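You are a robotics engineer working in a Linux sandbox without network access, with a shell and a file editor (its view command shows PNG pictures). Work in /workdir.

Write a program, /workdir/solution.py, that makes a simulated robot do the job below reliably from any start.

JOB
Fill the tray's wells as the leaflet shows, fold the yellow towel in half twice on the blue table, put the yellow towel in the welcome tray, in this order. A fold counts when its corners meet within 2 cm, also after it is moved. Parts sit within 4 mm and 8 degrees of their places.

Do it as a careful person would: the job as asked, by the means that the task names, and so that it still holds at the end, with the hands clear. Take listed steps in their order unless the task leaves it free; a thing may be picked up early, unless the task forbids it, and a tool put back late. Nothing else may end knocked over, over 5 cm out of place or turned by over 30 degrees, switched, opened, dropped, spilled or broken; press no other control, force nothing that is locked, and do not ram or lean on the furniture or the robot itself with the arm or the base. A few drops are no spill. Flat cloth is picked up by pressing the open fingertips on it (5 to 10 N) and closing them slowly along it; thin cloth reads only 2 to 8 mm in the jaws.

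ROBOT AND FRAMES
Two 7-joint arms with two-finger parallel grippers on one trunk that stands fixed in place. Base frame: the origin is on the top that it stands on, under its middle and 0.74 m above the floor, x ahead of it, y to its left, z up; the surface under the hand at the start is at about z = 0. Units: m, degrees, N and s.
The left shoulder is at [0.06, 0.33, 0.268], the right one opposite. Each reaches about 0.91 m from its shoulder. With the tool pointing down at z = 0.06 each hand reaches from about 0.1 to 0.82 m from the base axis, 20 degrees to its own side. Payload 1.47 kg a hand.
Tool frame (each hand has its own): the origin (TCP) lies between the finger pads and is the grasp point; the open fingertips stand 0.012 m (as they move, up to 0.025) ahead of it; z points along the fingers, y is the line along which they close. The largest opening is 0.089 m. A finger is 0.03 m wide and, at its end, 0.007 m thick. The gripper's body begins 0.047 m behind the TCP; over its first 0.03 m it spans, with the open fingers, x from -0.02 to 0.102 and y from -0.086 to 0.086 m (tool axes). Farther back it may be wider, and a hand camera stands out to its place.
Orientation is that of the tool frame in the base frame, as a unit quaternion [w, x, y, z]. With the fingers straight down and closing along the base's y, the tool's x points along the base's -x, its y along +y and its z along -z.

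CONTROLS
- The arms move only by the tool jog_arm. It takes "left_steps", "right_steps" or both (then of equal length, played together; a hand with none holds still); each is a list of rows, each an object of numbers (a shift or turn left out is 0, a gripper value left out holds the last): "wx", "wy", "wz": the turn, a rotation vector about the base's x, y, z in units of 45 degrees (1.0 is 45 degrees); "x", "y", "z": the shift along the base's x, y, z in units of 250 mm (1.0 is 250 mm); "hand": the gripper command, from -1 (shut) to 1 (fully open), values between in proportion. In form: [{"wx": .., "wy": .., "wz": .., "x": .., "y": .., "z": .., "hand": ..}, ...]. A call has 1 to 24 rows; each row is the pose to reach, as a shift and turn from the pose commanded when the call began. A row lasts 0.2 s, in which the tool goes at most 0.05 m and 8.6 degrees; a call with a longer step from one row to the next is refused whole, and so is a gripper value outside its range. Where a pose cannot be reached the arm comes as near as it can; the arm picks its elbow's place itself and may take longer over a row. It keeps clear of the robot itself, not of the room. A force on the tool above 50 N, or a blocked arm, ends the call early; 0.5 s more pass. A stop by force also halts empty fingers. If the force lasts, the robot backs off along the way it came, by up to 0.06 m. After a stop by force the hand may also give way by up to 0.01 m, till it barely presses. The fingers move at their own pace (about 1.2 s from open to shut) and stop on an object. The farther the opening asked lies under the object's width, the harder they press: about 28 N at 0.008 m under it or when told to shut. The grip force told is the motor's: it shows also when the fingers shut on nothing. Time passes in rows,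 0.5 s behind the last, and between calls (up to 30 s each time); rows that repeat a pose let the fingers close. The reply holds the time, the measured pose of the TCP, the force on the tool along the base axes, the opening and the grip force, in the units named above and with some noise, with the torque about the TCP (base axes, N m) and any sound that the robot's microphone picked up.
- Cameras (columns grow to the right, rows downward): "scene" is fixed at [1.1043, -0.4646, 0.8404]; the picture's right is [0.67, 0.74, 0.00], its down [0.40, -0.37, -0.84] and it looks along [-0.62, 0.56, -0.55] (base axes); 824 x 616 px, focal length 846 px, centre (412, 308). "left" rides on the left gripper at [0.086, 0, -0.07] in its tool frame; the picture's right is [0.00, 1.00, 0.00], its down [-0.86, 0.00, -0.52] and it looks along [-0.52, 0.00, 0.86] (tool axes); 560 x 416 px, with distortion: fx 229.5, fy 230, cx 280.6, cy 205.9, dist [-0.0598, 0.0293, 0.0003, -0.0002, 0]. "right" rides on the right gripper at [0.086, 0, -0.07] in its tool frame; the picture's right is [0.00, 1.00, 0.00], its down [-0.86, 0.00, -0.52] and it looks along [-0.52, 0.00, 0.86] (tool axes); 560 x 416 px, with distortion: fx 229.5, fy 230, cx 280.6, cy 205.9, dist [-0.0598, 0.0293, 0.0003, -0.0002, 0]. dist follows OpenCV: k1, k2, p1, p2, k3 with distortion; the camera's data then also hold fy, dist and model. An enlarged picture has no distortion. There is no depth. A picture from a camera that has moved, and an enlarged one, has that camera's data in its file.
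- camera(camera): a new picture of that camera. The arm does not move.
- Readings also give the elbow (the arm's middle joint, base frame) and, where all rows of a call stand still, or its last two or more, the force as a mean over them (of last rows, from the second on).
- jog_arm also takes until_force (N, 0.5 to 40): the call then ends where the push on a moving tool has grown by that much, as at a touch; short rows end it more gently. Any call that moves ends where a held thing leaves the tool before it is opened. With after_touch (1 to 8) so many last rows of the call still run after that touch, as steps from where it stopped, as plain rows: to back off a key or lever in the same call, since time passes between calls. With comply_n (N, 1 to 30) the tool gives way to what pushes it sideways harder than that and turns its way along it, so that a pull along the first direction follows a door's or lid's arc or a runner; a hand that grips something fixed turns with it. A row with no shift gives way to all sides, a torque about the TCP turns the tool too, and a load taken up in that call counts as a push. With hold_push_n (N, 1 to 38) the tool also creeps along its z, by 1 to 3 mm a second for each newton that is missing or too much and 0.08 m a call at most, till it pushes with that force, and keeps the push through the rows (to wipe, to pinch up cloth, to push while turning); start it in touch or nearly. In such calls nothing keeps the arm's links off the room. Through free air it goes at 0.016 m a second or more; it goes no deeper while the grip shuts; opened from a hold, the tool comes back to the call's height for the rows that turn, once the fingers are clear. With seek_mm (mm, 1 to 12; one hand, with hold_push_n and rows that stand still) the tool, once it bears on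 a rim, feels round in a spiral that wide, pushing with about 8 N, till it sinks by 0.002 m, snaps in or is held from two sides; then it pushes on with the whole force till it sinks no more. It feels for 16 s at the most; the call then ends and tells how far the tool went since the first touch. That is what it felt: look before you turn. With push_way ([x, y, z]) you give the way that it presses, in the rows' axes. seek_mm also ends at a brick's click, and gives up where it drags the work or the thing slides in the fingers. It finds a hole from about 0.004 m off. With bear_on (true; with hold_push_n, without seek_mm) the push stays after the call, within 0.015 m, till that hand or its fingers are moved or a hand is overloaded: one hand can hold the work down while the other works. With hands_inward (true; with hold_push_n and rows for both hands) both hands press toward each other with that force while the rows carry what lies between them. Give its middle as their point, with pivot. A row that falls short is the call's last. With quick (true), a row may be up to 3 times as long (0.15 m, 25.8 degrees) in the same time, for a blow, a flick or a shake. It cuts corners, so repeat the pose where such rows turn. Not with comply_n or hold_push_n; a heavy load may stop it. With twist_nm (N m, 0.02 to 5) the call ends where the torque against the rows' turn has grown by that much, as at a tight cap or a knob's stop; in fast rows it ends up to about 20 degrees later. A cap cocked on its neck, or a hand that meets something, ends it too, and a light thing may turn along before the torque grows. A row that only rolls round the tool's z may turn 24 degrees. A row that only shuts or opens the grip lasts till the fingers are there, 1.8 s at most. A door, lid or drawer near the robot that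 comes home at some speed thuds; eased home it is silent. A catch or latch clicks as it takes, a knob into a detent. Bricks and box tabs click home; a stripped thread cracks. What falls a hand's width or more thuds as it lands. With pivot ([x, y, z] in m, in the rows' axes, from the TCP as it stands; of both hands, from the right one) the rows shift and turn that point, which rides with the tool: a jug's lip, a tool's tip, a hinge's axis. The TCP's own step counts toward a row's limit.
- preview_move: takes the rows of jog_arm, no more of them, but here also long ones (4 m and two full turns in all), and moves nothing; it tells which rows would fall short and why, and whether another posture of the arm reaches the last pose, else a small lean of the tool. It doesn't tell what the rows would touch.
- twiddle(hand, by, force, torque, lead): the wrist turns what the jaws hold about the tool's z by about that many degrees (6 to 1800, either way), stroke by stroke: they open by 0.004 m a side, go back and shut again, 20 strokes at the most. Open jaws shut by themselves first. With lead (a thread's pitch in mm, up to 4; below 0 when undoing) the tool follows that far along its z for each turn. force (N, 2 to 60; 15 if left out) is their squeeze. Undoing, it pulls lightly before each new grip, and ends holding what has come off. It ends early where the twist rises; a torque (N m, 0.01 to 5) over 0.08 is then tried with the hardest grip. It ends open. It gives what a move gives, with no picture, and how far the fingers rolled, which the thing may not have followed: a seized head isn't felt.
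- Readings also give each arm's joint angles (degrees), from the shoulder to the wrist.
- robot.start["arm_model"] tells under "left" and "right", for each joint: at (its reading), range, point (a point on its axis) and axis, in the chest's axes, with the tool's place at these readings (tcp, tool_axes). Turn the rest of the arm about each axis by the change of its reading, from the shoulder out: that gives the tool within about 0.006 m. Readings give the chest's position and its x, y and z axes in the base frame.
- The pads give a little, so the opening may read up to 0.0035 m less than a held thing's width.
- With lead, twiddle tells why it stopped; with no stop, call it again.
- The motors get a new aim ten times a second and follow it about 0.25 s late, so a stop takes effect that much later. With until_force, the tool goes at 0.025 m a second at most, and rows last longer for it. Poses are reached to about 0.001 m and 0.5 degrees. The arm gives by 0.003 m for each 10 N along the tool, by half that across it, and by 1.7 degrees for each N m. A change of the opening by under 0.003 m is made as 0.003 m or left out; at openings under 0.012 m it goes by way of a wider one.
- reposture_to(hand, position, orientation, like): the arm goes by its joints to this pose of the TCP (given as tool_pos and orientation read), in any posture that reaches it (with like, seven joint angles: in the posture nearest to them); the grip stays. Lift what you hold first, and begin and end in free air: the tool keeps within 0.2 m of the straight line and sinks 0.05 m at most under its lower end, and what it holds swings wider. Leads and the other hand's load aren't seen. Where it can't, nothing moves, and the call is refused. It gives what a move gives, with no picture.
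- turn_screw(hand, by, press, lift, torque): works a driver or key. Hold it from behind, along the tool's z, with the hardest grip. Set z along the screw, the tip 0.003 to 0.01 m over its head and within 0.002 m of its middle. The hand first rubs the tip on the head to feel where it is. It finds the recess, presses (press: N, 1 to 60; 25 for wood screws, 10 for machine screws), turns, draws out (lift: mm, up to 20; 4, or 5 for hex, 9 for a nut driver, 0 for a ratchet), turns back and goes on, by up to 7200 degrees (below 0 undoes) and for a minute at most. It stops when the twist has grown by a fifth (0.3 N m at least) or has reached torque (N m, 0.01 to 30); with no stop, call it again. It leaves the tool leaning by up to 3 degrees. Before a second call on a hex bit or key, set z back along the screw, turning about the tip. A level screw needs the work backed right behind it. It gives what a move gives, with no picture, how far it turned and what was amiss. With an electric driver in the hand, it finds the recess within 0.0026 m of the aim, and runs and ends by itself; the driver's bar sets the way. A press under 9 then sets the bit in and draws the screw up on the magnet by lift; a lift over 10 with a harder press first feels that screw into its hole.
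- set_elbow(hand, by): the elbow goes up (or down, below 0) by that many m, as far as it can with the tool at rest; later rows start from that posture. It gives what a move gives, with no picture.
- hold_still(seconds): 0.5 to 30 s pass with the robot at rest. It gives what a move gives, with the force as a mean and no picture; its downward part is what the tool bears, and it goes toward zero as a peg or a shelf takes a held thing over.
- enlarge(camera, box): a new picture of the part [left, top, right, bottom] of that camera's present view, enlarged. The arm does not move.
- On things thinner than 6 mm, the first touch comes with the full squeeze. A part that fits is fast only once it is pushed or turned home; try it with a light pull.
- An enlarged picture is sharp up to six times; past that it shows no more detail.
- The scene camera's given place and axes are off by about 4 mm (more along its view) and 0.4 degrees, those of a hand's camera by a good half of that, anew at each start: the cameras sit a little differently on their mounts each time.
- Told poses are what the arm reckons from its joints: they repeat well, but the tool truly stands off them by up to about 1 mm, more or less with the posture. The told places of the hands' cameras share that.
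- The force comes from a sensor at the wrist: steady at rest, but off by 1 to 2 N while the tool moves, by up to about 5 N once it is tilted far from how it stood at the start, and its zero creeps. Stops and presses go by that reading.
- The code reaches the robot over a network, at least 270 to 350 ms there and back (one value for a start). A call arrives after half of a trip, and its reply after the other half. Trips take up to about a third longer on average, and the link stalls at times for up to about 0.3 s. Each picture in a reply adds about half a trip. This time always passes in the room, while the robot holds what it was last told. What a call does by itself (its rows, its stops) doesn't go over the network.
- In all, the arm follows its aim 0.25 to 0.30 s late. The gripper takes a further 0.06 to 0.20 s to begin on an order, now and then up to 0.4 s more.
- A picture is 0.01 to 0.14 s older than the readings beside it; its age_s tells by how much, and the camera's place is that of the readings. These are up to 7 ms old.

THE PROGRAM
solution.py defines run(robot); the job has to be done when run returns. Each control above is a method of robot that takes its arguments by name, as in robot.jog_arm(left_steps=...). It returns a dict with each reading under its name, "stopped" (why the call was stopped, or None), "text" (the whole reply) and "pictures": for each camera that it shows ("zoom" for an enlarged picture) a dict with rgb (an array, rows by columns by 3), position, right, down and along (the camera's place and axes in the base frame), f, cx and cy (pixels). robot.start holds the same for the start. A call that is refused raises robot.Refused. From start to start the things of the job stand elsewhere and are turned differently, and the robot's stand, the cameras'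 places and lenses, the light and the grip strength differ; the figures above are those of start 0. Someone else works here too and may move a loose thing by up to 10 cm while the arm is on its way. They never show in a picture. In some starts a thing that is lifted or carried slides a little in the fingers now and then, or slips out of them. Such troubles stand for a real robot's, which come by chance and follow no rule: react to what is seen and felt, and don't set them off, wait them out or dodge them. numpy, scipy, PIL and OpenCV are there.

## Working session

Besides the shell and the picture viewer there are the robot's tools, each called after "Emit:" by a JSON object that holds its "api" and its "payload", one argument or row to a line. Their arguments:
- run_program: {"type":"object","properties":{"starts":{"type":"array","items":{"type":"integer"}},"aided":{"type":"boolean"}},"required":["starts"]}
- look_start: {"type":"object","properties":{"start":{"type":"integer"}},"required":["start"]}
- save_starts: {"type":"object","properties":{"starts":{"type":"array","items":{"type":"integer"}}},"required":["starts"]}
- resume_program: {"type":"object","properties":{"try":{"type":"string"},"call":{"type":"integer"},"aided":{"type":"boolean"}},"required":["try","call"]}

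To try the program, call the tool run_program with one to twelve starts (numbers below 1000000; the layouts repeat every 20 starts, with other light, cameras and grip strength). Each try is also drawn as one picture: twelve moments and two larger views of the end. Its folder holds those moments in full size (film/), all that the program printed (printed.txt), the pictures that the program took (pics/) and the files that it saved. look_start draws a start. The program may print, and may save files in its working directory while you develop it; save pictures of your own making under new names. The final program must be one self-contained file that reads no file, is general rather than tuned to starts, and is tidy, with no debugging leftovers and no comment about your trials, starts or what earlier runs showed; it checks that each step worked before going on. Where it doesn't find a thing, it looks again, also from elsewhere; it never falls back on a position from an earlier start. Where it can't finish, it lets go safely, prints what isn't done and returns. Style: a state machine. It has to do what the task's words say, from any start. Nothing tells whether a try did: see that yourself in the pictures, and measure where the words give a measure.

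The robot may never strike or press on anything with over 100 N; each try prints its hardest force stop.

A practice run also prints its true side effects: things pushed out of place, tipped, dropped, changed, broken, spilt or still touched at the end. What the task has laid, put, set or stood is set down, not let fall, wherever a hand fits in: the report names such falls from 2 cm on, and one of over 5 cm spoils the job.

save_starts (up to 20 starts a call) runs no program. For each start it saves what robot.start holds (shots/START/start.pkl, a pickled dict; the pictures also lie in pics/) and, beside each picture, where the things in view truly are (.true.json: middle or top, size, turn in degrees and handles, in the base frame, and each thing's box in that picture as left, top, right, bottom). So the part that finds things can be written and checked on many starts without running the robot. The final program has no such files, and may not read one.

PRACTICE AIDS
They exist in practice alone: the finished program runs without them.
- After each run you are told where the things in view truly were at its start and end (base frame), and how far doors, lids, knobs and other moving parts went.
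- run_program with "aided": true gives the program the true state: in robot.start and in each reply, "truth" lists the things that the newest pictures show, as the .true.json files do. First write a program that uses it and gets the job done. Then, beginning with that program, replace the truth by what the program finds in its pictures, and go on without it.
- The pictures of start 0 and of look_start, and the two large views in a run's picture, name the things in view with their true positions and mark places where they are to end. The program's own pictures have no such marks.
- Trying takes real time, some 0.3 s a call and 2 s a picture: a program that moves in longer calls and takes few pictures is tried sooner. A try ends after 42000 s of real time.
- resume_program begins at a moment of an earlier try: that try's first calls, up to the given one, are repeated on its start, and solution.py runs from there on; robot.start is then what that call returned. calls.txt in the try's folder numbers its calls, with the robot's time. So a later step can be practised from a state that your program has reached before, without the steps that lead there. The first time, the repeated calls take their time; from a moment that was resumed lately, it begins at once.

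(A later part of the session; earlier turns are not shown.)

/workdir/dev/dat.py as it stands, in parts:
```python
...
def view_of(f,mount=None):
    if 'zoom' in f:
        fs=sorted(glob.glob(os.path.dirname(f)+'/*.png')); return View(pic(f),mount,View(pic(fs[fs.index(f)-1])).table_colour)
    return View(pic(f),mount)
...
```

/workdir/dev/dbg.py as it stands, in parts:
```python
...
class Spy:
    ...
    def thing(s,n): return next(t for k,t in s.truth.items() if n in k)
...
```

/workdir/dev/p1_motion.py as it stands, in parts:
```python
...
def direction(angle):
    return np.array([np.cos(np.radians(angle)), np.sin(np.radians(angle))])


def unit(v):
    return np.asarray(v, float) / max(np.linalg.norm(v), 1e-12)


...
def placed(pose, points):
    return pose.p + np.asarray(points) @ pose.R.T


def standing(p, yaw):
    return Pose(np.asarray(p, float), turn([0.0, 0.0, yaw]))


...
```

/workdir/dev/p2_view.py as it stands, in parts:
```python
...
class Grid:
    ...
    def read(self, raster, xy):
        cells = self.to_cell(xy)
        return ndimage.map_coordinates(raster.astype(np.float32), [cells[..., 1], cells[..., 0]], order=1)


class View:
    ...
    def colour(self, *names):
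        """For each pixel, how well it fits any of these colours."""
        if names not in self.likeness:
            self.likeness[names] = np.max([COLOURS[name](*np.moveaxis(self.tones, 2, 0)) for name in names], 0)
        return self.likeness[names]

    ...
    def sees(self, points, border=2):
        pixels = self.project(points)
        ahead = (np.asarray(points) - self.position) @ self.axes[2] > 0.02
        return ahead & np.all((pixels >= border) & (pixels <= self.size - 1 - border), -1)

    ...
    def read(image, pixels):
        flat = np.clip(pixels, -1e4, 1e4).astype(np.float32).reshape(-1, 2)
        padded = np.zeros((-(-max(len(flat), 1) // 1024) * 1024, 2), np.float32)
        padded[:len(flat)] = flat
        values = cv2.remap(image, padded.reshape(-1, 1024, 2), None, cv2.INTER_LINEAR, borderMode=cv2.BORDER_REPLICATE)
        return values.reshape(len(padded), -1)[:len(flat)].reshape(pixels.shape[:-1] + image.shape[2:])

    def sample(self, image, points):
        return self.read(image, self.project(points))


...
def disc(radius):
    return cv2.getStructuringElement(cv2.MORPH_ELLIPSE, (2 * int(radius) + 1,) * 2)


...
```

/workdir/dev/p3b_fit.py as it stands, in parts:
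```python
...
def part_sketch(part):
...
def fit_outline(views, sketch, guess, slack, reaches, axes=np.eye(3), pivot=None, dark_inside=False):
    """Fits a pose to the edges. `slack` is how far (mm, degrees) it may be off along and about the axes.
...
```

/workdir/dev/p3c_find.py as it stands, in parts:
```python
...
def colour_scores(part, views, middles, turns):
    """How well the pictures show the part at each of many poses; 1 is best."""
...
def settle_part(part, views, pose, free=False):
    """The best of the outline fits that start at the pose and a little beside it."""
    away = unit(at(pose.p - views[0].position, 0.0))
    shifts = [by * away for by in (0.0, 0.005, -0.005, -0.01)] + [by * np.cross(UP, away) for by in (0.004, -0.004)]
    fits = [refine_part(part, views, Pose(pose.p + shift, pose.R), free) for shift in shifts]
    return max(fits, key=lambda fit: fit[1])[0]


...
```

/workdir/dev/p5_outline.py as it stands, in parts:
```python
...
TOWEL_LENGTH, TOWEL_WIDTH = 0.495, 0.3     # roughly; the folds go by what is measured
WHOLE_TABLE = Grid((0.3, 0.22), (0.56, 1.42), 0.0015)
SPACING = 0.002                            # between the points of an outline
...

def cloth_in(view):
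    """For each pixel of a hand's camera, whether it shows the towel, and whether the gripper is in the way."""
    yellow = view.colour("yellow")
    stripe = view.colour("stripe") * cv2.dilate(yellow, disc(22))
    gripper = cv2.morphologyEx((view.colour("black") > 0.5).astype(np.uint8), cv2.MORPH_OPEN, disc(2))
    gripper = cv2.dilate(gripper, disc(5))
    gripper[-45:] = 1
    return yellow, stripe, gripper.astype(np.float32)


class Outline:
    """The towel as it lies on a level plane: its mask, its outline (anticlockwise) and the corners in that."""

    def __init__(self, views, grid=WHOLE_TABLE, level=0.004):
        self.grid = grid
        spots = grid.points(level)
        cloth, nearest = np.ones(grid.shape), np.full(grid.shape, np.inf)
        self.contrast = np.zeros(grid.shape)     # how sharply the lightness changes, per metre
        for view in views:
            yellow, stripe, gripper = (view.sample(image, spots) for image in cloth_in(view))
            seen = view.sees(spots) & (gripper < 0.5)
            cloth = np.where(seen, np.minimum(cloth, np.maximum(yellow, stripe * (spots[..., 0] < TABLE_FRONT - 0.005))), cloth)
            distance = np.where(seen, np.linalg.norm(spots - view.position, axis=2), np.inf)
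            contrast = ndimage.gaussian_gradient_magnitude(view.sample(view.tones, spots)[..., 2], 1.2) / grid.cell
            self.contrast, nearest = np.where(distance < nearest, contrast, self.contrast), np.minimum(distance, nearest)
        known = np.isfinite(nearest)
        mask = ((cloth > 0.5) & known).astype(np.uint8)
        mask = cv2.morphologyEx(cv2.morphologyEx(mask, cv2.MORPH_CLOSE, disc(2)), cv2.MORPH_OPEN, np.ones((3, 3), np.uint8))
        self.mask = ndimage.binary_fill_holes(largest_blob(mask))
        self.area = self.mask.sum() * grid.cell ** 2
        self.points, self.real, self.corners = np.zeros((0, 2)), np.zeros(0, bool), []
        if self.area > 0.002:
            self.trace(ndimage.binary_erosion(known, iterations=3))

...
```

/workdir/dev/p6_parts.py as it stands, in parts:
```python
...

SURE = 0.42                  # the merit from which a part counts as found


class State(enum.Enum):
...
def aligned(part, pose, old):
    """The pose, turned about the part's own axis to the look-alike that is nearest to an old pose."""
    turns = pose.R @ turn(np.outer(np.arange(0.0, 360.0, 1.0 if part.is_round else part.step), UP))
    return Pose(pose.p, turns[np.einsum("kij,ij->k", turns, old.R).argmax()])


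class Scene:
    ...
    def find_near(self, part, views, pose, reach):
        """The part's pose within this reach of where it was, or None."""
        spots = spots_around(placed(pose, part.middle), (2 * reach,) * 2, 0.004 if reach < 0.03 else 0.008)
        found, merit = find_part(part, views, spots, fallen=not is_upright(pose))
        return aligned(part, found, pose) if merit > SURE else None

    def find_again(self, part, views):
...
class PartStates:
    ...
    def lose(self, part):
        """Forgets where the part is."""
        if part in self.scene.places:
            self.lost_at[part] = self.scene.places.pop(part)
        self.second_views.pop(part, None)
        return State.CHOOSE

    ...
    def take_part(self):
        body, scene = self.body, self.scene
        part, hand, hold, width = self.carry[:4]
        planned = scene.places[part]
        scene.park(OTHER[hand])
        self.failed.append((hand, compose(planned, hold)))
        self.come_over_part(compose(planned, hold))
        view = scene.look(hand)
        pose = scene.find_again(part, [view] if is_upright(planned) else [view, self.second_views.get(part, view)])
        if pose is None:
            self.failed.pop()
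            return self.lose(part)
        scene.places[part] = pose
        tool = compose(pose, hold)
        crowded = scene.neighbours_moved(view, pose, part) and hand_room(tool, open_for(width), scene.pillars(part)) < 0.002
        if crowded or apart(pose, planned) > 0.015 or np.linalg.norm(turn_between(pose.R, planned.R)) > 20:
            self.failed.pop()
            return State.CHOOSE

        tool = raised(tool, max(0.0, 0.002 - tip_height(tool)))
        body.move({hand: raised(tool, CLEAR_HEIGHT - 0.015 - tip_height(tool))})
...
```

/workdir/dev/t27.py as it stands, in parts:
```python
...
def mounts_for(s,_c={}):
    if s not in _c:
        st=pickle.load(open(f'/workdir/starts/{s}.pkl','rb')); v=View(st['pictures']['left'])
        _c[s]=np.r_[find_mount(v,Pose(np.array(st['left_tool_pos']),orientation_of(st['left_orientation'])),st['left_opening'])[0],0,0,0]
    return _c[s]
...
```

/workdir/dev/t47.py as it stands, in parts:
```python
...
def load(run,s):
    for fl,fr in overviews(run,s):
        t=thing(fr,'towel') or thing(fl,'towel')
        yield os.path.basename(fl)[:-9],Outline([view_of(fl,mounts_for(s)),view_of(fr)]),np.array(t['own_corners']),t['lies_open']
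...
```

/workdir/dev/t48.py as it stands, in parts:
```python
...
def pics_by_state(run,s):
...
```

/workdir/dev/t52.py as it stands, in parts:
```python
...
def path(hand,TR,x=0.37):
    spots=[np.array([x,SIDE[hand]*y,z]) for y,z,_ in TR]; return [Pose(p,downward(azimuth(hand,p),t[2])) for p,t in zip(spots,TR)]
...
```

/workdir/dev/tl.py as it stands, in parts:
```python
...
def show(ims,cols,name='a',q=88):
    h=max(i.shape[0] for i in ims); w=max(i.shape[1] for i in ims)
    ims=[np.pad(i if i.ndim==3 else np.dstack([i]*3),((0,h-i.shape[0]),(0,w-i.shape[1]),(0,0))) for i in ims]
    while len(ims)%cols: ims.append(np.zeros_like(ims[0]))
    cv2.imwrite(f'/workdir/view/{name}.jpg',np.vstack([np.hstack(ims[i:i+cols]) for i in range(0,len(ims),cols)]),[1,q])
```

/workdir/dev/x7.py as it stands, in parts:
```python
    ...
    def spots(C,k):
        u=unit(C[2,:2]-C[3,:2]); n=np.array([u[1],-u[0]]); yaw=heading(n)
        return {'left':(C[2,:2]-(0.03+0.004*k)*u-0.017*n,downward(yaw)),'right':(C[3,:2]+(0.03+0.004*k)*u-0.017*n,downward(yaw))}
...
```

View /workdir/view/a.jpg

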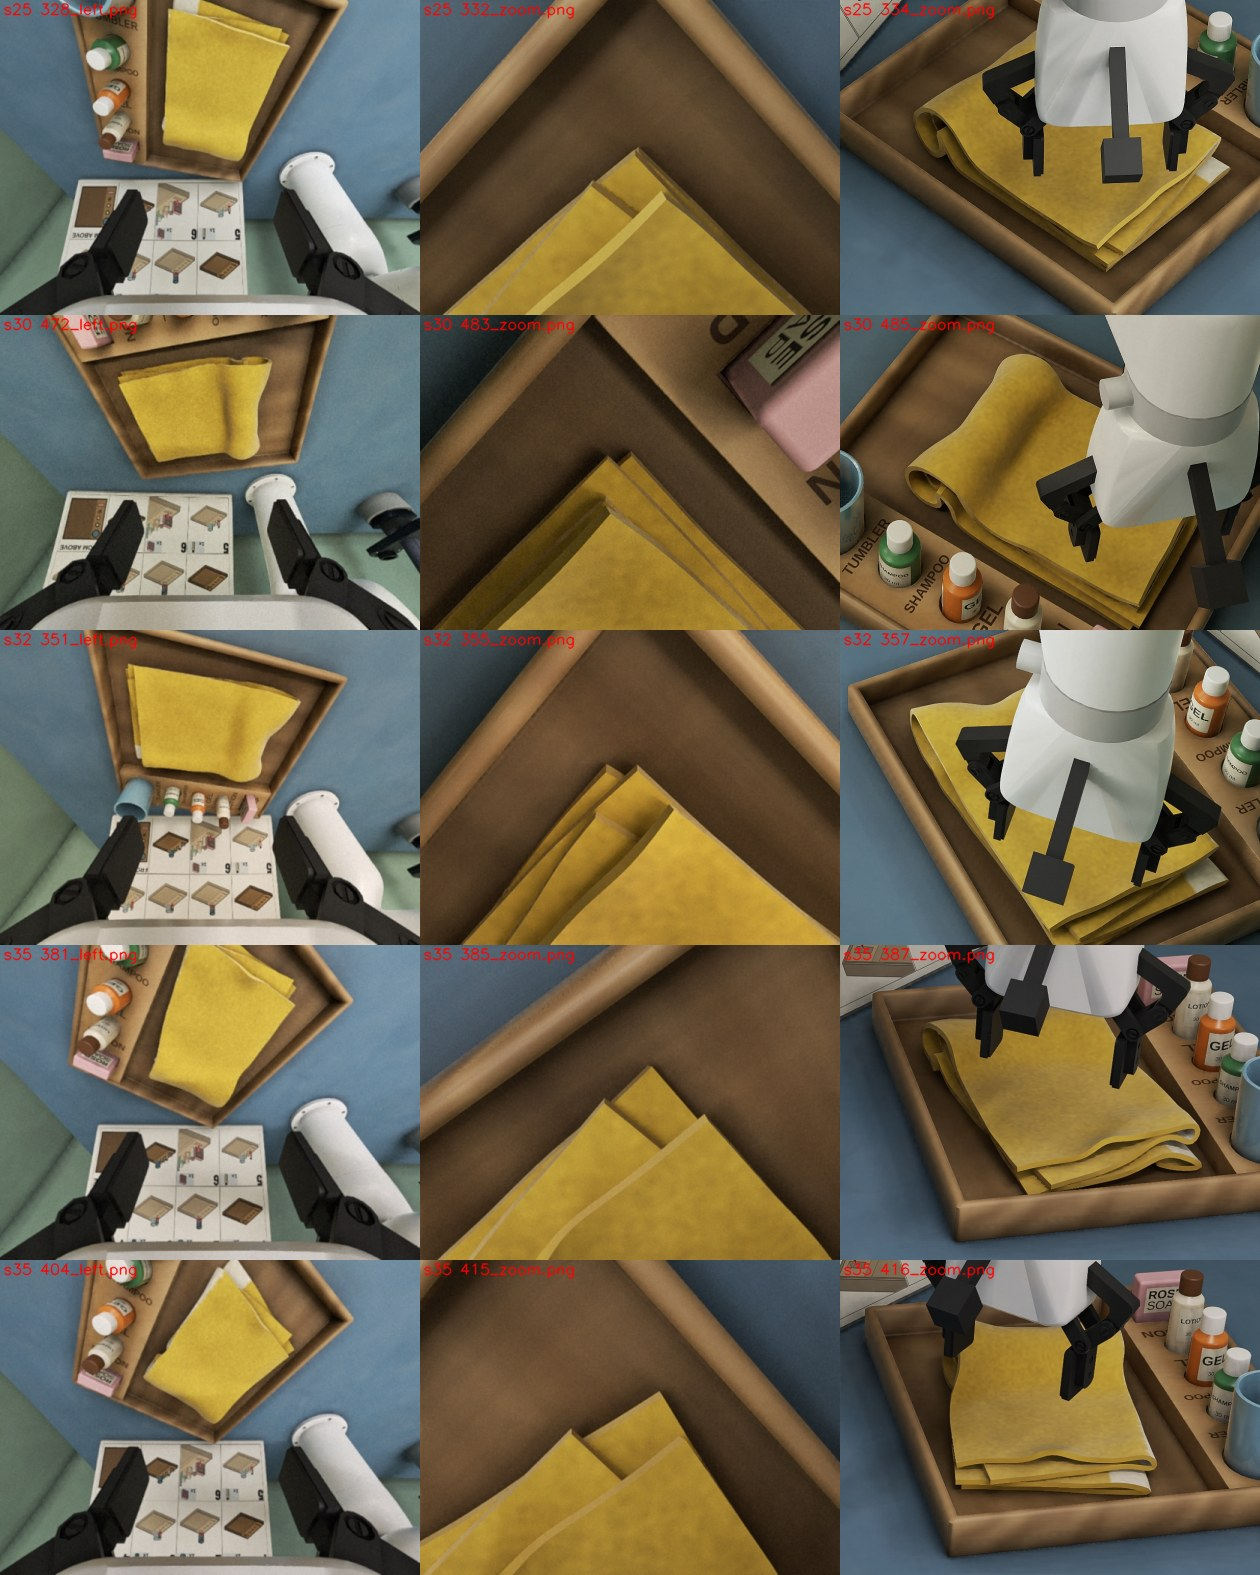

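```bash
cd /workdir/dev; sed -n 1,32p ../runs/045_start24/log.txt | cut -c1-150; python3 - <<'E'
from t48 import *
ims=[]
P=pics_by_state('045',24)
for st,fs in P[:7]:
    if st in('TAKE','SEARCH'):
        for f in fs[:2]:
            im=cv2.imread(f); cv2.putText(im,f"{st} {os.path.basename(f)}",(3,14),0,0.5,(0,0,255),1,cv2.LINE_AA); ims.append(im)
ims=ims[:3]
st,fs=pics_by_state('045',22)[-1]
ims.append(cv2.imread(fs[-1]))
show(ims,2)
E
```

```text
# SURVEY 0
1 t=0/2 preview_move {'left_steps': 24}  every row is in reach
2 t=0/3 preview_move {'right_steps': 24}  every row is in reach
3 t=6/19 jog_arm {'left_steps': 24, 'right_steps': 24}  |l [0.4277, 0.5738, 0.3177] o=0.0887 F=[0.1, -0.1, -0.3] e=0.07 |r [0.4276, -0.1175, 0.3195] o
4 t=8/23 jog_arm {'left_steps': 1, 'right_steps': 1}  |l [0.4303, 0.5801, 0.3204] o=0.0887 F=[0.3, 0.2, -0.5] e=0.08 |r [0.4303, -0.12, 0.3205] o=0.08
5 t=8/25 camera {'camera': 'left'} 
6 t=8/27 camera {'camera': 'right'} 
7 t=8/29 preview_move {'left_steps': 10}  every row is in reach
8 t=8/31 preview_move {'right_steps': 13}  every row is in reach
9 t=14/40 jog_arm {'left_steps': 12, 'right_steps': 12}  |l [0.4298, 0.2198, 0.3198] o=0.0887 F=[0.0, 0.3, -0.2] e=0.08 |r [0.3309, -0.6194, 0.3194] o
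10 t=14/43 camera {'camera': 'left'} 
# CHOOSE 10
# TAKE 10
11 t=20/63 reposture_to {'hand': 'left'}  |l [0.4588, 0.1443, 0.2601] o=0.0887 F=[0.0, 0.0, -0.2] e=0.09
12 t=20/65 preview_move {'left_steps': 24}  every row is in reach
13 t=23/72 jog_arm {'left_steps': 9}  |l [0.3583, -0.1187, 0.1398] o=0.078 F=[0.1, 0.1, 0.0] e=0.11
14 t=23/75 camera {'camera': 'left'} 
# CHOOSE 14
# SEARCH 14
15 t=23/77 preview_move {'left_steps': 18}  every row is in reach
16 t=29/87 jog_arm {'left_steps': 17}  |l [0.4291, 0.5808, 0.3205] o=0.078 F=[-0.1, 0.2, -0.2] e=0.03
17 t=29/89 preview_move {'right_steps': 14}  every row is in reach
18 t=33/98 jog_arm {'right_steps': 13}  |r [0.3571, -0.1191, 0.2803] o=0.0887 F=[0.1, 0.1, 0.1] e=0.03
19 t=33/99 camera {'camera': 'right'} 
20 t=33/104 preview_move {'right_steps': 7}  every row is in reach
21 t=38/109 jog_arm {'right_steps': 6}  |r [0.3658, -0.0783, 0.2] o=0.0887 F=[0.1, 0.2, 0.4] e=0.08
22 t=38/111 camera {'camera': 'right'} 
# CHOOSE 22
# TAKE 22
23 t=38/117 preview_move {'right_steps': 18}  every row is in reach
24 t=44/126 jog_arm {'right_steps': 17}  |r [0.3296, -0.62, 0.3197] o=0.0887 F=[0.1, 0.2, -0.3] e=-0.01
25 t=44/128 preview_move {'left_steps': 24}  every row is in reach
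```

View /workdir/view/a.jpg

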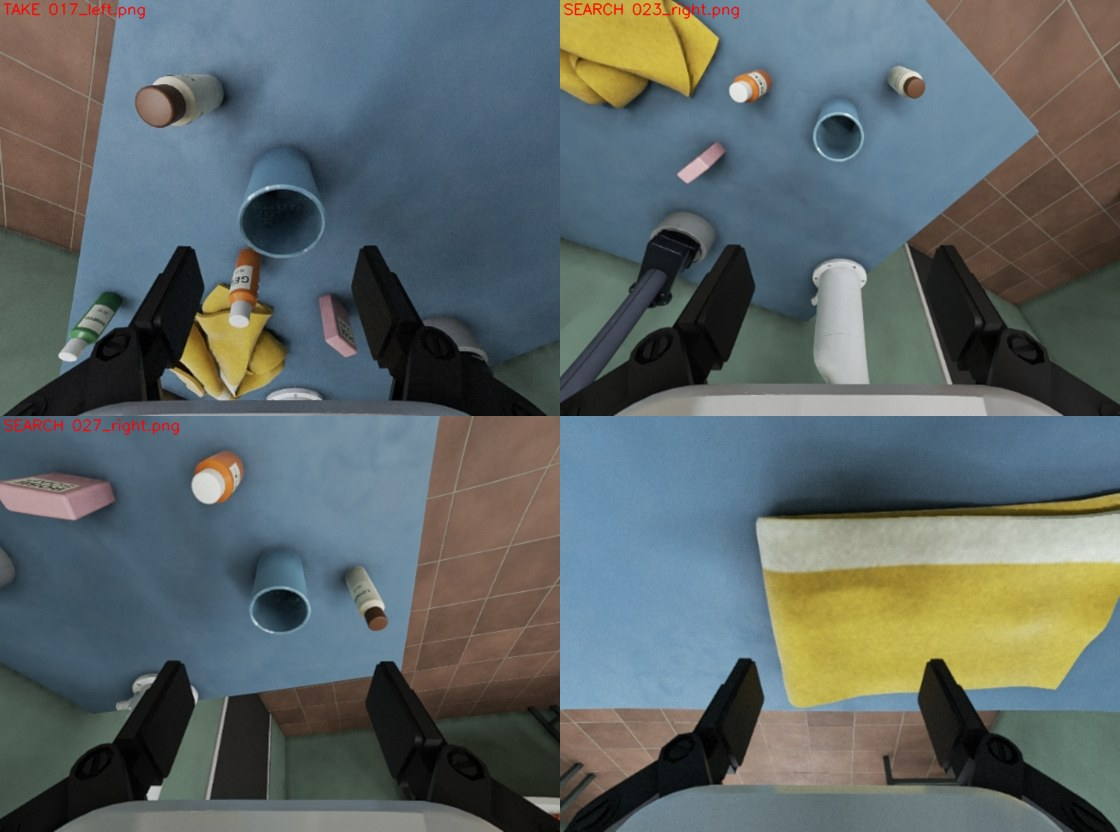

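```bash
cd /workdir/dev; cat p3c_find.py | sed -n 1,125p; cat t44.py | head -30
```

```text
from p3b_fit import *
#<
# ----------------------------------------------------------------------------
# Finding the parts and the tray
# ----------------------------------------------------------------------------

def colour_scores(part, views, middles, turns):
    """How well the pictures show the part at each of many poses; 1 is best."""
    skin = middles[:, None] + (part.skin - part.middle) @ turns.transpose(0, 2, 1)
    normals = part.normals @ turns.transpose(0, 2, 1)
    own = part.pieces[0][1]
    total, seen = np.zeros(len(middles)), np.full(len(middles), 0.15)
    for view in views:
        toward = view.position - middles
        facing = (normals @ (toward / np.linalg.norm(toward, axis=1, keepdims=True))[..., None])[..., 0]
        pixels = view.project(skin)
        visible = view.sees(skin) * (1 - view.read(view.colour("black"), pixels))
        weights = np.maximum(facing, 0.0)
        weights /= weights.sum(1, keepdims=True)
        fits = np.zeros(facing.shape)
        for paint in set(part.paints):
            these = [p == paint for p in part.paints]
            fits[:, these] = view.read(view.colour(*paint), pixels[:, these])
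        rim = np.abs(facing) < 0.4
        halo = (view.sample(view.colour(own), skin + 0.011 * normals) * rim).sum(1) / np.maximum(rim.sum(1), 1)
        share = (weights * visible).sum(1)
        total += (weights * visible * fits).sum(1) - 0.8 * halo * share
        seen += share
    return total / seen


def climb(score, middle, R, slack, rounds=5, count=160):
    """Improves a pose by trying random changes that get smaller; slack is in mm and degrees."""
    random, best = np.random.default_rng(0), -np.inf
    for k in range(rounds):
        changes = random.normal(size=(count, 6)) * slack * 0.65 ** k
        changes[0] = 0.0
        middles, turns = middle + changes[:, :3] / 1000, turn(changes[:, 3:]) @ R
        scores = score(middles, turns)
        middle, R, best = middles[scores.argmax()], turns[scores.argmax()], scores.max()
    return best, middle, R


def rests(part, fallen):
    """The ways in which a part can rest on a level top, as (orientation, height of its middle)."""
    ways = [([0, 0, 0], part.height / 2, 360 if part.is_round else 15, 180)]
    if fallen:
        ways += [([0, 90, 0], part.half[0], 20, 360), ([0, 180, 0], part.height / 2, 360 if part.is_round else 15, 180)]
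        ways += [] if part.is_round else [([90, 0, 0], part.half[1], 20, 360)]
    return [(turn([0, 0, yaw]) @ turn(tip), height) for tip, height, step, span in ways for yaw in range(0, span, step)]


def refine_part(part, views, pose, free=False, reaches=(5, 3, 2, 1.5)):
    slack = [6, 6, 4, 6, 6, 6] if free else [6, 6, 0.3, 0.1, 0.1, 0.1 if part.is_round and is_upright(pose) else 8]
    return fit_outline(views, part_sketch(part), pose, slack, reaches, pivot=placed(pose, part.middle))


def settle_part(part, views, pose, free=False):
    """The best of the outline fits that start at the pose and a little beside it."""
    away = unit(at(pose.p - views[0].position, 0.0))
    shifts = [by * away for by in (0.0, 0.005, -0.005, -0.01)] + [by * np.cross(UP, away) for by in (0.004, -0.004)]
    fits = [refine_part(part, views, Pose(pose.p + shift, pose.R), free) for shift in shifts]
    return max(fits, key=lambda fit: fit[1])[0]


def part_merit(part, views, pose):
    """How surely the part is at this pose, by colours and edges; above 0.3 it is there."""
    colours = colour_scores(part, views, placed(pose, [part.middle]), pose.R[None])[0]
    edges = fit_outline(views, part_sketch(part), pose, [0.01] * 6, (2,))[1]
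    return max(colours, 0.0) * (0.35 + edges)


def find_part(part, views, spots, fallen=False):
    """The likeliest pose of a part over these spots of the table, and its merit."""
    def score(middles, turns):
        return colour_scores(part, views, middles, turns)

    hints = [cv2.dilate(view.colour(part.pieces[-1][1] if part.name == "lotion" else part.pieces[0][1]), disc(12))
             for view in views]
    trials = []
    for R, height in rests(part, fallen):
        for lift in (0.0, 0.025) if fallen else (0.0,):
            middles = spots + (height + lift) * UP
            hinted = [view.sees(middles) * view.sample(hint, middles) for view, hint in zip(views, hints)]
            middles = middles[np.max(hinted, 0) > 0.7]
            if len(middles):
                scores = score(middles, np.tile(R, (len(middles), 1, 1)))
                trials += [(scores[k], middles[k], R, lift) for k in np.argsort(-scores)[:12]]
    trials.sort(key=lambda trial: -trial[0])
    tried, found = [], [(None, 0.0)]
    for _, middle, R, lift in trials:
        if len(tried) >= (7 if fallen else 3):
            break
        if any(np.linalg.norm(middle - m) < 0.02 and R[:, 2] @ S[:, 2] > 0.8 and abs(R[2, 1] - S[2, 1]) < 0.5
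               for m, S in tried):
            continue
        tried.append((middle, R))
        for free in ([True] if lift else [False, True] if fallen else [False]):
            _, centre, S = climb(score, middle, R, np.array([6, 6, 8, 12, 12, 12] if free else [5, 5, 0, 0, 0, 10]))
            pose = settle_part(part, views, Pose(centre - S @ part.middle, S), free)
            if placed(pose, part.points)[:, 2].min() > -0.006:
                found.append((pose, part_merit(part, views, pose) * (0.85 if free else 1.0)))
    return max(found, key=lambda entry: entry[1])


def level_search(view, image, points, weights, around, shifts, yaws):
    """The level pose near `around` at which the weighted points see the most in the image."""
    moves = np.array([[x, y, 0.0] for x in shifts[0] for y in shifts[1]])
    best = (-np.inf, around)
    for yaw in yaws:
        pose = Pose(around.p, turn([0.0, 0.0, yaw]) @ around.R)
        spots = placed(pose, points) + moves[:, None]
        scores = (view.sample(image, spots) * view.sees(spots)) @ weights / np.abs(weights).sum()
        scores -= 0.05 * np.linalg.norm(moves, axis=1) + 1e-4 * abs(yaw)
        if scores.max() > best[0]:
            best = (scores.max(), Pose(pose.p + moves[scores.argmax()], pose.R))
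    return best


def steps(reach, step):
    return np.arange(-reach, reach + step / 2, step)


def tray_by_outline(view, around, reach, yaws):
    """The tray's pose within a few mm, from where the oak ends."""
from t27 import *
from p7_towel import *
def overviews(run,s):
    d=f'/workdir/runs/{run}_start{s}'; fs=[f for f in sorted(glob.glob(d+'/pics/*.png')) if not os.path.basename(f).startswith('000')]; k=-1; out=[]; st=None
    for l in open(d+'/log.txt'):
        w=l.split()
        if w[0]=='#': st=w[1]; cur=[]
        if len(w)>2 and w[2] in('camera','enlarge'):
            k+=1
            if w[2]=='camera' and st=='VIEW_TOWEL':
                cur.append(fs[k])
                if len(cur)==2: out.append(cur)
    return out
def top(fl,fr,s,size=(0.56,0.84),cell=0.002):
    g=Grid((0.31,0.03),size,cell); V=[view_of(fl,mounts_for(s)),view_of(fr)]
    a,b=topview(V[0],g,ticks=0),topview(V[1],g,ticks=0); Y=g.points(0)[...,1]; im=np.where((Y>0.0)[...,None],a,b).copy()
    o=Outline(V); t=thing(fr,'towel') or thing(fl,'towel')
    P=lambda p:tuple(int(round(c)) for c in g.to_cell(p))
    for c in o.corners: cv2.circle(im,P(c.p),4,(0,int(255*c.quality),0) if c.quality>0.25 else (0,0,0),1,cv2.LINE_AA)
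    H=long_hems(o)
    if H: cv2.line(im,P(H[0][0]),P(H[0][1]),(255,0,255) if H[0][2] else (255,0,0),1,cv2.LINE_AA)
    im=np.ascontiguousarray(im.transpose(1,0,2))
    if t:
        for i,c in enumerate(t['own_corners']): cv2.putText(im,str(i),(P(c[:2])[1]-4,P(c[:2])[0]+5),0,0.5,(0,0,255),1,cv2.LINE_AA)
    cv2.putText(im,f"s{s} {os.path.basename(fl)[:3]} {t and t['lies_open']}",(3,14),0,0.45,(255,255,255),1,cv2.LINE_AA)
    return im
if __name__=='__main__':
    ims=[]
    for a in sys.argv[2:]:
        s,sl=(a.split('/')+[':'])[:2]
```

```bash
cd /workdir/dev; sed -n 1,40p t27.py | cut -c1-220; cat > t56.py <<'E'
from t48 import *
T=PARTS[0]
for run,ss in (('045',(22,24,25,30,32,35)),('044',(20,21,23,26,28,29)),('037',(0,2,3,4,5,6,7,8,9,10,12,13))):
  for s in ss:
    try: P=pics_by_state(run,s)
    except Exception as e: continue
    fs=[fs for st,fs in P if st=='TAKE' and fs]
    if not fs: continue
    f=fs[0][0]; t=thing(f,'tumbler')
    if not t: continue
    v=view_of(f,mounts_for(s) if 'left' in f else None); p0=standing(at(t['centre'],0),0)
    pose=settle_part(T,[v],p0); c=colour_scores(T,[v],placed(pose,[T.middle]),pose.R[None])[0]; e=fit_outline([v],part_sketch(T),pose,[0.01]*6,(2,))[1]
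    skin=placed(pose,T.skin); N=T.normals@pose.R.T; fac=N@unit(v.position-pose.p)>0.3; side=fac&(T.normals[:,2]<0.5); top=T.normals[:,2]>0.9
    ring=pose.p+at(direction(0),0)*0+np.array([at(0.05*direction(a),0) for a in range(0,360,20)])
    print(run,s,'c%.2f e%.2f m%.2f'%(c,e,c*(0.35+e)),'side',np.median(v.sample(v.tones,skin[side]),0).round(2),'top',np.median(v.sample(v.tones,skin[top]),0).round(2),'ring',np.median(v.sample(v.tones,ring),0).round(2),v.table_colour.round())
E
python3 t56.py
```

```text
from dat import *
import time,sys
def mounts_for(s,_c={}):
    if s not in _c:
        st=pickle.load(open(f'/workdir/starts/{s}.pkl','rb')); v=View(st['pictures']['left'])
        _c[s]=np.r_[find_mount(v,Pose(np.array(st['left_tool_pos']),orientation_of(st['left_orientation'])),st['left_opening'])[0],0,0,0]
    return _c[s]
def held_pics(runs=('011','030')):
    out=[]
    for r in runs:
        for d in sorted(glob.glob(f'/workdir/runs/{r}_*')):
            s=int(d.split('start')[1])
            for f in sorted(glob.glob(d+'/pics/*left.png')):
                for p in PARTS:
                    t=thing(f,p.name)
                    if t and t['centre'][2]-p.height/2>0.025 and t['tilt']<2 and t['centre'][1]>0.35:
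                        c=json.load(open(f.replace('.png','.json')))
                        if np.linalg.norm(np.array(c['position'])-t['centre'])<0.16: out.append((s,f,p))
    return out
if __name__=='__main__':
    H=held_pics(); print(len(H)); t0=time.time(); E={p.name:[] for p in PARTS}; rng=np.random.default_rng(0)
    for s,f,p in H:
        v=view_of(f,mounts_for(s)); tool=tool_of(v); P=tpose(f,p.name)
        sl=rng.choice([0,0,0.004,0.008,0.013])
        hold=compose(inverse(raised(P,sl)),tool)
        q=part_in_hand(p,v,tool,hold)
        if q is None: print('none',s,os.path.basename(f),p.name,sl); continue
        e=downward(heading(tool.R[:,1])+90).T@(q.p-P.p)*1000; E[p.name].append(e)
        if abs(e[2])>3.5: print(s,f[14:17],os.path.basename(f),p.name,sl,e.round(1))
    for n,e in E.items(): print(n,len(e),np.median(e,0).round(1),np.std(e,0).round(1))
    print(time.time()-t0)
045 22 c0.51 e0.70 m0.53 side [-0.15  0.05  0.09] top [-0.27  0.08 -1.25] ring [-0.04  0.02 -0.  ] [ 97. 127. 152.]
045 24 c0.33 e0.75 m0.36 side [-0.18  0.05  0.04] top [-0.28  0.11 -1.04] ring [-0.06  0.01 -0.04] [ 81.  99. 117.]
045 25 c0.60 e0.69 m0.63 side [-0.08  0.03  0.12] top [-0.2   0.07 -1.24] ring [-0.01  0.   -0.08] [ 97. 123. 139.]
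045 30 c0.58 e0.77 m0.65 side [-0.09  0.03  0.19] top [-0.2   0.04 -0.97] ring [-0.02  0.   -0.14] [104. 130. 139.]
045 32 c0.60 e0.75 m0.66 side [-0.07  0.03  0.18] top [-0.13  0.08 -1.1 ] ring [ 0.    0.   -0.06] [103. 125. 135.]
045 35 c0.60 e0.81 m0.70 side [-0.05  0.04  0.25] top [-0.14  0.06 -0.82] ring [-0.01 -0.    0.04] [101. 125. 143.]
044 20 c0.54 e0.77 m0.61 side [0.   0.03 0.33] top [-0.15  0.07 -0.91] ring [-0.    0.    0.05] [ 91. 116. 132.]
044 21 c0.60 e0.71 m0.64 side [-0.09  0.03 -0.01] top [-0.19  0.06 -1.25] ring [-0.01 -0.   -0.22] [115. 135. 144.]
044 23 c0.59 e0.77 m0.66 side [-0.09  0.04  0.09] top [-0.22  0.09 -1.12] ring [-0.   0.  -0.1] [ 94. 118. 133.]
044 26 c0.55 e0.72 m0.59 side [-0.    0.03  0.21] top [-0.14  0.04 -0.85] ring [ 0.03 -0.    0.11] [121. 151. 171.]
044 28 c0.61 e0.81 m0.71 side [-0.06  0.05  0.22] top [-0.2   0.06 -0.84] ring [-0.01  0.01  0.11] [107. 136. 159.]
044 29 c0.48 e0.67 m0.49 side [-0.    0.02  0.33] top [-0.16  0.07 -0.98] ring [ 0.02 -0.   -0.01] [ 98. 123. 136.]
037 0 c0.61 e0.81 m0.70 side [-0.09  0.03  0.35] top [-0.15  0.06 -1.04] ring [ 0.01 -0.01  0.01] [ 79.  96. 104.]
037 2 c0.69 e0.74 m0.75 side [-0.07  0.04  0.23] top [-0.15  0.08 -1.13] ring [-0.01 -0.   -0.01] [ 92. 121. 138.]
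037 3 c0.62 e0.66 m0.62 side [-0.09  0.03  0.14] top [-0.15  0.05 -1.1 ] ring [-0.   -0.   -0.08] [123. 150. 166.]
037 4 c0.67 e0.81 m0.78 side [-0.1   0.03  0.14] top [-0.18  0.05 -0.98] ring [-0.03 -0.01  0.07] [110. 143. 161.]
037 5 c0.55 e0.82 m0.64 side [-0.1   0.04  0.08] top [-0.22  0.08 -1.09] ring [-0.02  0.01 -0.09] [103. 133. 163.]
037 6 c0.56 e0.74 m0.61 side [-0.08  0.04  0.26] top [-0.19  0.06 -0.88] ring [-0.01  0.01 -0.01] [ 89. 112. 130.]
037 7 c0.50 e0.71 m0.53 side [-0.05  0.03  0.26] top [-0.19  0.07 -1.15] ring [ 0.   -0.   -0.09] [ 72.  92. 103.]
037 8 c0.67 e0.80 m0.77 side [-0.07  0.03  0.24] top [-0.16  0.06 -0.94] ring [0.01 0.01 0.1 ] [ 88. 108. 121.]
037 9 c0.62 e0.80 m0.71 side [-0.09  0.02  0.34] top [-0.19  0.05 -0.84] ring [-0.02 -0.01  0.23] [ 98. 129. 146.]
037 10 c0.50 e0.79 m0.57 side [0.   0.03 0.17] top [-0.21  0.07 -0.9 ] ring [-0.01  0.   -0.04] [118. 149. 174.]
037 12 c0.56 e0.73 m0.60 side [-0.09  0.04  0.15] top [-0.23  0.07 -1.23] ring [-0.02  0.   -0.04] [ 87. 112. 133.]
037 13 c0.45 e0.76 m0.50 side [0.02 0.02 0.21] top [-0.11  0.03 -0.62] ring [ 0.01 -0.    0.03] [122. 146. 165.]
```

```bash
cd /workdir/dev; python3 - <<'E'
s=open('p6_parts.py').read()
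s=s.replace('''        return aligned(part, found, pose) if merit > SURE else None
''','''        return aligned(part, found, pose) if merit > (STILL_THERE if reach < 0.03 else SURE) else None
''')
s=s.replace('''SURE = 0.42                  # the merit from which a part counts as found
''','''SURE = 0.42                  # the merit from which a part counts as found
STILL_THERE = 0.3            # the same for a part that is where it was last seen
''')
s=s.replace('''        if pose is None:
            self.failed.pop()
            return self.lose(part)
''','''        if pose is None:
            return self.lose(part)
''')
open('p6_parts.py','w').write(s)
s=open('p5_outline.py').read()
a=s.index('def cloth_in(view)'); b=s.index('class Outline')
s=s[:a]+'''def cloth_in(view, grid, spots):
    """For each spot of a grid, whether a hand's camera shows the towel there, and whether it sees the spot at all."""
    gripper = cv2.morphologyEx((view.colour("black") > 0.5).astype(np.uint8), cv2.MORPH_OPEN, disc(2))
    gripper = cv2.dilate(gripper, disc(5)).astype(np.float32)
    gripper[-45:] = 1
    seen = view.sees(spots) & (view.sample(gripper, spots) < 0.5)
    yellow, stripe = (view.sample(view.colour(name), spots) * seen for name in ("yellow", "stripe"))
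    beside_yellow = ndimage.distance_transform_edt(yellow < 0.5) * grid.cell < STRIPE_WIDTH
    return np.maximum(yellow, stripe * beside_yellow * (spots[..., 0] < TABLE_FRONT - 0.005)), seen


'''+s[b:]
s=s.replace('''            yellow, stripe, gripper = (view.sample(image, spots) for image in cloth_in(view))
            seen = view.sees(spots) & (gripper < 0.5)
            cloth = np.where(seen, np.minimum(cloth, np.maximum(yellow, stripe * (spots[..., 0] < TABLE_FRONT - 0.005))), cloth)
''','''            shown, seen = cloth_in(view, grid, spots)
            cloth = np.where(seen, np.minimum(cloth, shown), cloth)
''')
s=s.replace('''WHOLE_TABLE =''','''STRIPE_WIDTH = 0.042                       # the most that shows of its white stripe
WHOLE_TABLE =''')
open('p5_outline.py','w').write(s)
E
grep -n "cloth_in" *.py | head; awk '/^# SEAT/{c++} c>=1&&c<=3' ../runs/045_start22/log.txt | grep -v preview | cut -c1-175 | head -60; python3 -c "
import pickle;st=pickle.load(open('/workdir/starts/22.pkl','rb'));print(st['arm_model']['left']['range'])"
```

```text
p5_outline.py:27:def cloth_in(view, grid, spots):
p5_outline.py:47:            shown, seen = cloth_in(view, grid, spots)
t46.py:5:        L=v.sample(np.ascontiguousarray(v.tones[...,2]),spots); seen=v.sees(spots)&(v.sample(cloth_in(v)[2],spots)<0.5)
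# SEAT 17
18 t=35/110 jog_arm {'left_steps': 9}  |l [0.4592, 0.1446, 0.2597] o=0.0571 F=[0.1, 0.0, -1.0] e=0.12
19 t=39/122 reposture_to {'hand': 'left'}  |l [0.3709, 0.6409, 0.2593] o=0.0571 F=[0.4, 0.2, -0.9] e=0.11
21 t=42/133 jog_arm {'left_steps': 8}  |l [0.163, 0.4864, 0.1834] o=0.0571 F=[-0.1, 0.4, -0.9] e=0.07
22 t=42/136 camera {'camera': 'left'} 
23 t=44/145 jog_arm {'left_steps': 4}  |l [0.1626, 0.4867, 0.1071] o=0.0571 F=[0.3, 0.4, -1.0] e=0.07
24 t=44/147 camera {'camera': 'left'} 
25 t=47/154 jog_arm {'left_steps': 1}  |l [0.1629, 0.4869, 0.1031] o=0.0571 F=[0.7, 0.5, -0.3] e=0.07
26 t=49/164 jog_arm {'left_steps': 2, 'until_force': 3}  |l [0.1631, 0.4874, 0.0891] o=0.0571 F=[-0.4, 0.0, 0.8] e=0.02 stopped in row 1 (left hand): the force on the tool cha
27 t=50/169 jog_arm {'left_steps': 1}  |l [0.1626, 0.4868, 0.1039] o=0.0571 F=[0.2, 0.5, -1.1] e=0.02
28 t=50/172 camera {'camera': 'left'} 
29 t=52/177 jog_arm {'left_steps': 1}  |l [0.1621, 0.4869, 0.0995] o=0.0571 F=[-0.2, -0.3, -0.8] e=0.02
30 t=54/186 jog_arm {'left_steps': 2, 'until_force': 3}  |l [0.1628, 0.4878, 0.0891] o=0.0571 F=[-0.5, 0.2, 0.1] e=0.02 stopped in row 1 (left hand): the force on the tool cha
31 t=71/285 jog_arm {'left_steps': 3, 'hold_push_n': 8, 'seek_mm': 4, 'push_way': [0, 0, -1]}  |l [0.1618, 0.4866, 0.0863] o=0.0564 F=[1.1, 0.9, 6.7] e=0.02 the left tool went
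32 t=72/293 jog_arm {'left_steps': 1}  |l [0.1596, 0.4855, 0.1006] o=0.0564 F=[0.0, 1.3, -1.5] e=0.01
33 t=72/297 camera {'camera': 'left'} 
34 t=74/306 jog_arm {'left_steps': 1}  |l [0.1613, 0.4874, 0.1] o=0.0564 F=[-0.4, 0.1, -1.1] e=0.01
35 t=76/318 jog_arm {'left_steps': 2, 'until_force': 3}  |l [0.1622, 0.4873, 0.0857] o=0.0564 F=[0.1, 0.1, -1.1] e=0.02 stopped in row 1 (left hand): the force on the tool cha
36 t=77/326 jog_arm {'left_steps': 1, 'until_force': 7}  |l [0.1626, 0.4875, 0.0852] o=0.0564 F=[-0.1, 0.2, -0.9] e=0.02 stopped in row 1 (left hand): the force on the tool ch
37 t=78/334 jog_arm {'left_steps': 1}  |l [0.162, 0.487, 0.1043] o=0.0564 F=[0.0, 0.2, -1.4] e=0.01
38 t=78/337 camera {'camera': 'left'} 
39 t=80/349 jog_arm {'left_steps': 1}  |l [0.1619, 0.4878, 0.0997] o=0.0564 F=[0.8, -0.7, -0.6] e=0.01
40 t=82/361 jog_arm {'left_steps': 2, 'until_force': 3}  |l [0.1618, 0.4877, 0.0849] o=0.0559 F=[-0.2, 0.3, 0.5] e=0.01 stopped in row 1 (left hand): the force on the tool cha
41 t=84/370 jog_arm {'left_steps': 1, 'until_force': 7}  |l [0.1616, 0.4879, 0.0844] o=0.0559 F=[-0.2, 0.2, -1.0] e=0.01 stopped in row 1 (left hand): the force on the tool ch
42 t=85/376 jog_arm {'left_steps': 1}  |l [0.162, 0.4877, 0.1049] o=0.0559 F=[0.4, 0.6, -1.1] e=0.00
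43 t=86/383 jog_arm {'left_steps': 2}  |l [0.1611, 0.4872, 0.1734] o=0.0559 F=[0.1, 0.4, -1.1] e=-0.01
# SET_DOWN 43
45 t=91/414 jog_arm {'left_steps': 18}  |l [0.271, -0.0698, 0.1743] o=0.0559 F=[0.3, 0.6, -0.7] e=0.02
46 t=91/418 camera {'camera': 'left'} 
47 t=94/432 jog_arm {'left_steps': 4}  |l [0.2699, -0.0676, 0.1012] o=0.0559 F=[-0.3, 0.2, -0.8] e=0.01
48 t=96/445 jog_arm {'left_steps': 1, 'until_force': 3}  |l [0.2692, -0.068, 0.0779] o=0.0559 F=[-0.3, 0.2, 0.8] e=0.01 stopped in row 1 (left hand): the force on the tool cha
49 t=98/453 jog_arm {'left_steps': 1}  |l [0.2692, -0.068, 0.0779] o=0.0784 F=[0.0, 0.0, 0.6] e=0.01
50 t=99/459 jog_arm {'left_steps': 3}  |l [0.2689, -0.0679, 0.1434] o=0.0784 F=[-0.1, 0.1, 0.7] e=0.01
# CHOOSE 50
# TAKE 50
52 t=104/477 jog_arm {'left_steps': 4}  |l [0.2698, -0.071, 0.1416] o=0.0784 F=[-0.2, -0.2, 0.3] e=0.01
53 t=104/481 camera {'camera': 'left'} 
54 t=105/486 jog_arm {'left_steps': 1}  |l [0.269, -0.0647, 0.1274] o=0.0784 F=[0.2, -0.3, 0.6] e=0.01
55 t=109/498 jog_arm {'left_steps': 2, 'until_force': 6}  |l [0.2692, -0.0661, 0.0622] o=0.0784 F=[0.1, -0.2, 0.3] e=0.01
56 t=111/507 jog_arm {'left_steps': 1}  |l [0.269, -0.0662, 0.0624] o=0.0564 F=[0.3, -0.4, 0.7] e=0.01
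57 t=114/523 jog_arm {'left_steps': 9}  |l [0.2686, -0.0655, 0.1773] o=0.0564 F=[0.0, -0.5, -0.7] e=0.02
# SEAT 57
59 t=119/552 jog_arm {'left_steps': 18}  |l [0.1622, 0.4861, 0.1827] o=0.0559 F=[-0.1, 0.3, -1.4] e=-0.01
60 t=119/556 camera {'camera': 'left'} 
61 t=121/569 jog_arm {'left_steps': 3}  |l [0.1594, 0.4867, 0.1087] o=0.0559 F=[0.3, 0.4, -1.2] e=0.00
62 t=121/572 camera {'camera': 'left'} 
63 t=123/581 jog_arm {'left_steps': 1}  |l [0.1611, 0.4888, 0.1054] o=0.0559 F=[0.1, 0.3, -1.5] e=0.01
64 t=126/600 jog_arm {'left_steps': 2, 'until_force': 3}  |l [0.16, 0.4877, 0.0685] o=0.0559 F=[-0.1, -0.1, -1.3] e=0.02 stopped in row 2 (left hand): the force on the tool ch
65 t=127/607 jog_arm {'left_steps': 1}  |l [0.1601, 0.4879, 0.0685] o=0.0683 F=[0.1, 0.3, 0.2] e=0.02
66 t=129/612 jog_arm {'left_steps': 3}  |l [0.1598, 0.4875, 0.1425] o=0.0683 F=[0.1, 0.3, -0.2] e=-0.01
67 t=129/614 camera {'camera': 'left'} 
# CHOOSE 67
# TAKE 67
69 t=138/646 jog_arm {'left_steps': 23}  |l [0.4643, -0.2675, 0.1426] o=0.0524 F=[0.6, 0.1, 0.1] e=0.26
70 t=138/650 camera {'camera': 'left'} 
71 t=140/655 jog_arm {'left_steps': 1}  |l [0.4638, -0.2668, 0.1288] o=0.0524 F=[0.4, -0.1, -1.0] e=0.26
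72 t=144/669 jog_arm {'left_steps': 2, 'until_force': 6}  |l [0.4627, -0.2667, 0.0526] o=0.0524 F=[0.4, -0.4, -0.7] e=0.27
73 t=145/676 jog_arm {'left_steps': 1}  |l [0.4627, -0.2665, 0.0528] o=0.0299 F=[0.4, -0.1, -0.6] e=0.27
74 t=148/692 jog_arm {'left_steps': 8}  |l [0.4639, -0.2678, 0.1695] o=0.0299 F=[0.8, -0.4, -1.0] e=0.26
# SEAT 74
[[-175.0, 175.0], [-116.0, 118.0], [-175.0, 175.0], [-3.0, 181.0], [-175.0, 175.0], [-95.0, 178.0], [-175.0, 175.0]]
```

```bash
cd /workdir/dev; grep -n "short" ../runs/045_start22/log.txt | cut -c1-420 | head -5; awk '/^# SEAT 74/{c=1} c&&c++<16' ../runs/045_start22/log.txt | cut -c1-150; grep -B3 -A3 "short" ../runs/045_start30/log.txt | cut -c1-330 | head -24
```

```text
94:83 t=165/795 jog_arm {'left_steps': 2, 'until_force': 3}  |l [0.2251, 0.4858, 0.0929] o=0.0299 F=[0.4, -0.5, -0.7] e=-0.03 left hand out of reach, approached as far as the arm can: row 1 (row 1: the arm would meet the robot's body; short by 0.024 m and 0.0 degrees)
# SEAT 74
75 t=152/714 jog_arm {'left_steps': 10}  |l [0.459, 0.1442, 0.2591] o=0.0299 F=[0.5, -0.2, -1.4] e=0.01
76 t=155/732 reposture_to {'hand': 'left'}  |l [0.3805, 0.6297, 0.2598] o=0.0299 F=[0.5, -0.1, -0.9] e=0.16
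77 t=155/736 preview_move {'left_steps': 10}  every row is in reach
78 t=158/753 jog_arm {'left_steps': 7}  |l [0.227, 0.4868, 0.1735] o=0.0299 F=[0.3, -0.2, -0.8] e=0.09
79 t=158/756 camera {'camera': 'left'} 
80 t=161/775 jog_arm {'left_steps': 4}  |l [0.2257, 0.4867, 0.0986] o=0.0299 F=[0.3, -0.3, -1.2] e=0.01
81 t=161/778 camera {'camera': 'left'} 
82 t=164/789 jog_arm {'left_steps': 1}  |l [0.225, 0.4856, 0.0926] o=0.0299 F=[0.3, -0.3, -0.7] e=-0.03
83 t=165/795 jog_arm {'left_steps': 2, 'until_force': 3}  |l [0.2251, 0.4858, 0.0929] o=0.0299 F=[0.4, -0.5, -0.7] e=-0.03 left hand out of reach, app
# RECOVER 83
84 t=166/803 hold_still {'seconds': 0.5} 
85 t=167/810 jog_arm {'left_steps': 2}  |l [0.2252, 0.4846, 0.1667] o=0.0299 F=[0.3, -0.3, -1.0] e=-0.04
# SET_DOWN 85
86 t=170/827 jog_arm {'left_steps': 6}  |l [0.3814, 0.631, 0.2598] o=0.0299 F=[0.3, -0.1, -1.1] e=0.07
```

```bash
cd /workdir/dev; python3 - <<'E'
import json,glob
S=set()
for f in glob.glob('/workdir/shots/*/pics/*.true.json')+glob.glob('/workdir/runs/04[45]*/pics/00*.true.json'):
    d=json.load(open(f)); d=d if isinstance(d,list) else d.get('things',d)
    for t in d:
        if 'table' in t['name']: S.add(json.dumps({k:v for k,v in t.items() if k not in('box','name')})[:200])
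for s in sorted(S)[:8]: print(s)
print(len(S))
E
python3 - <<'E'
import cv2
im=cv2.imread('/workdir/start0/pics/000_scene.png'); cv2.imwrite('/workdir/view/a.jpg',im)
E
```

```text
{"top": [0.17, 0.2, 0.0], "size": [1.34, 0.68], "yaw": 90.0}
{"top": [0.17, 0.3, 0.0], "size": [1.34, 0.68], "yaw": 90.0}
2
```

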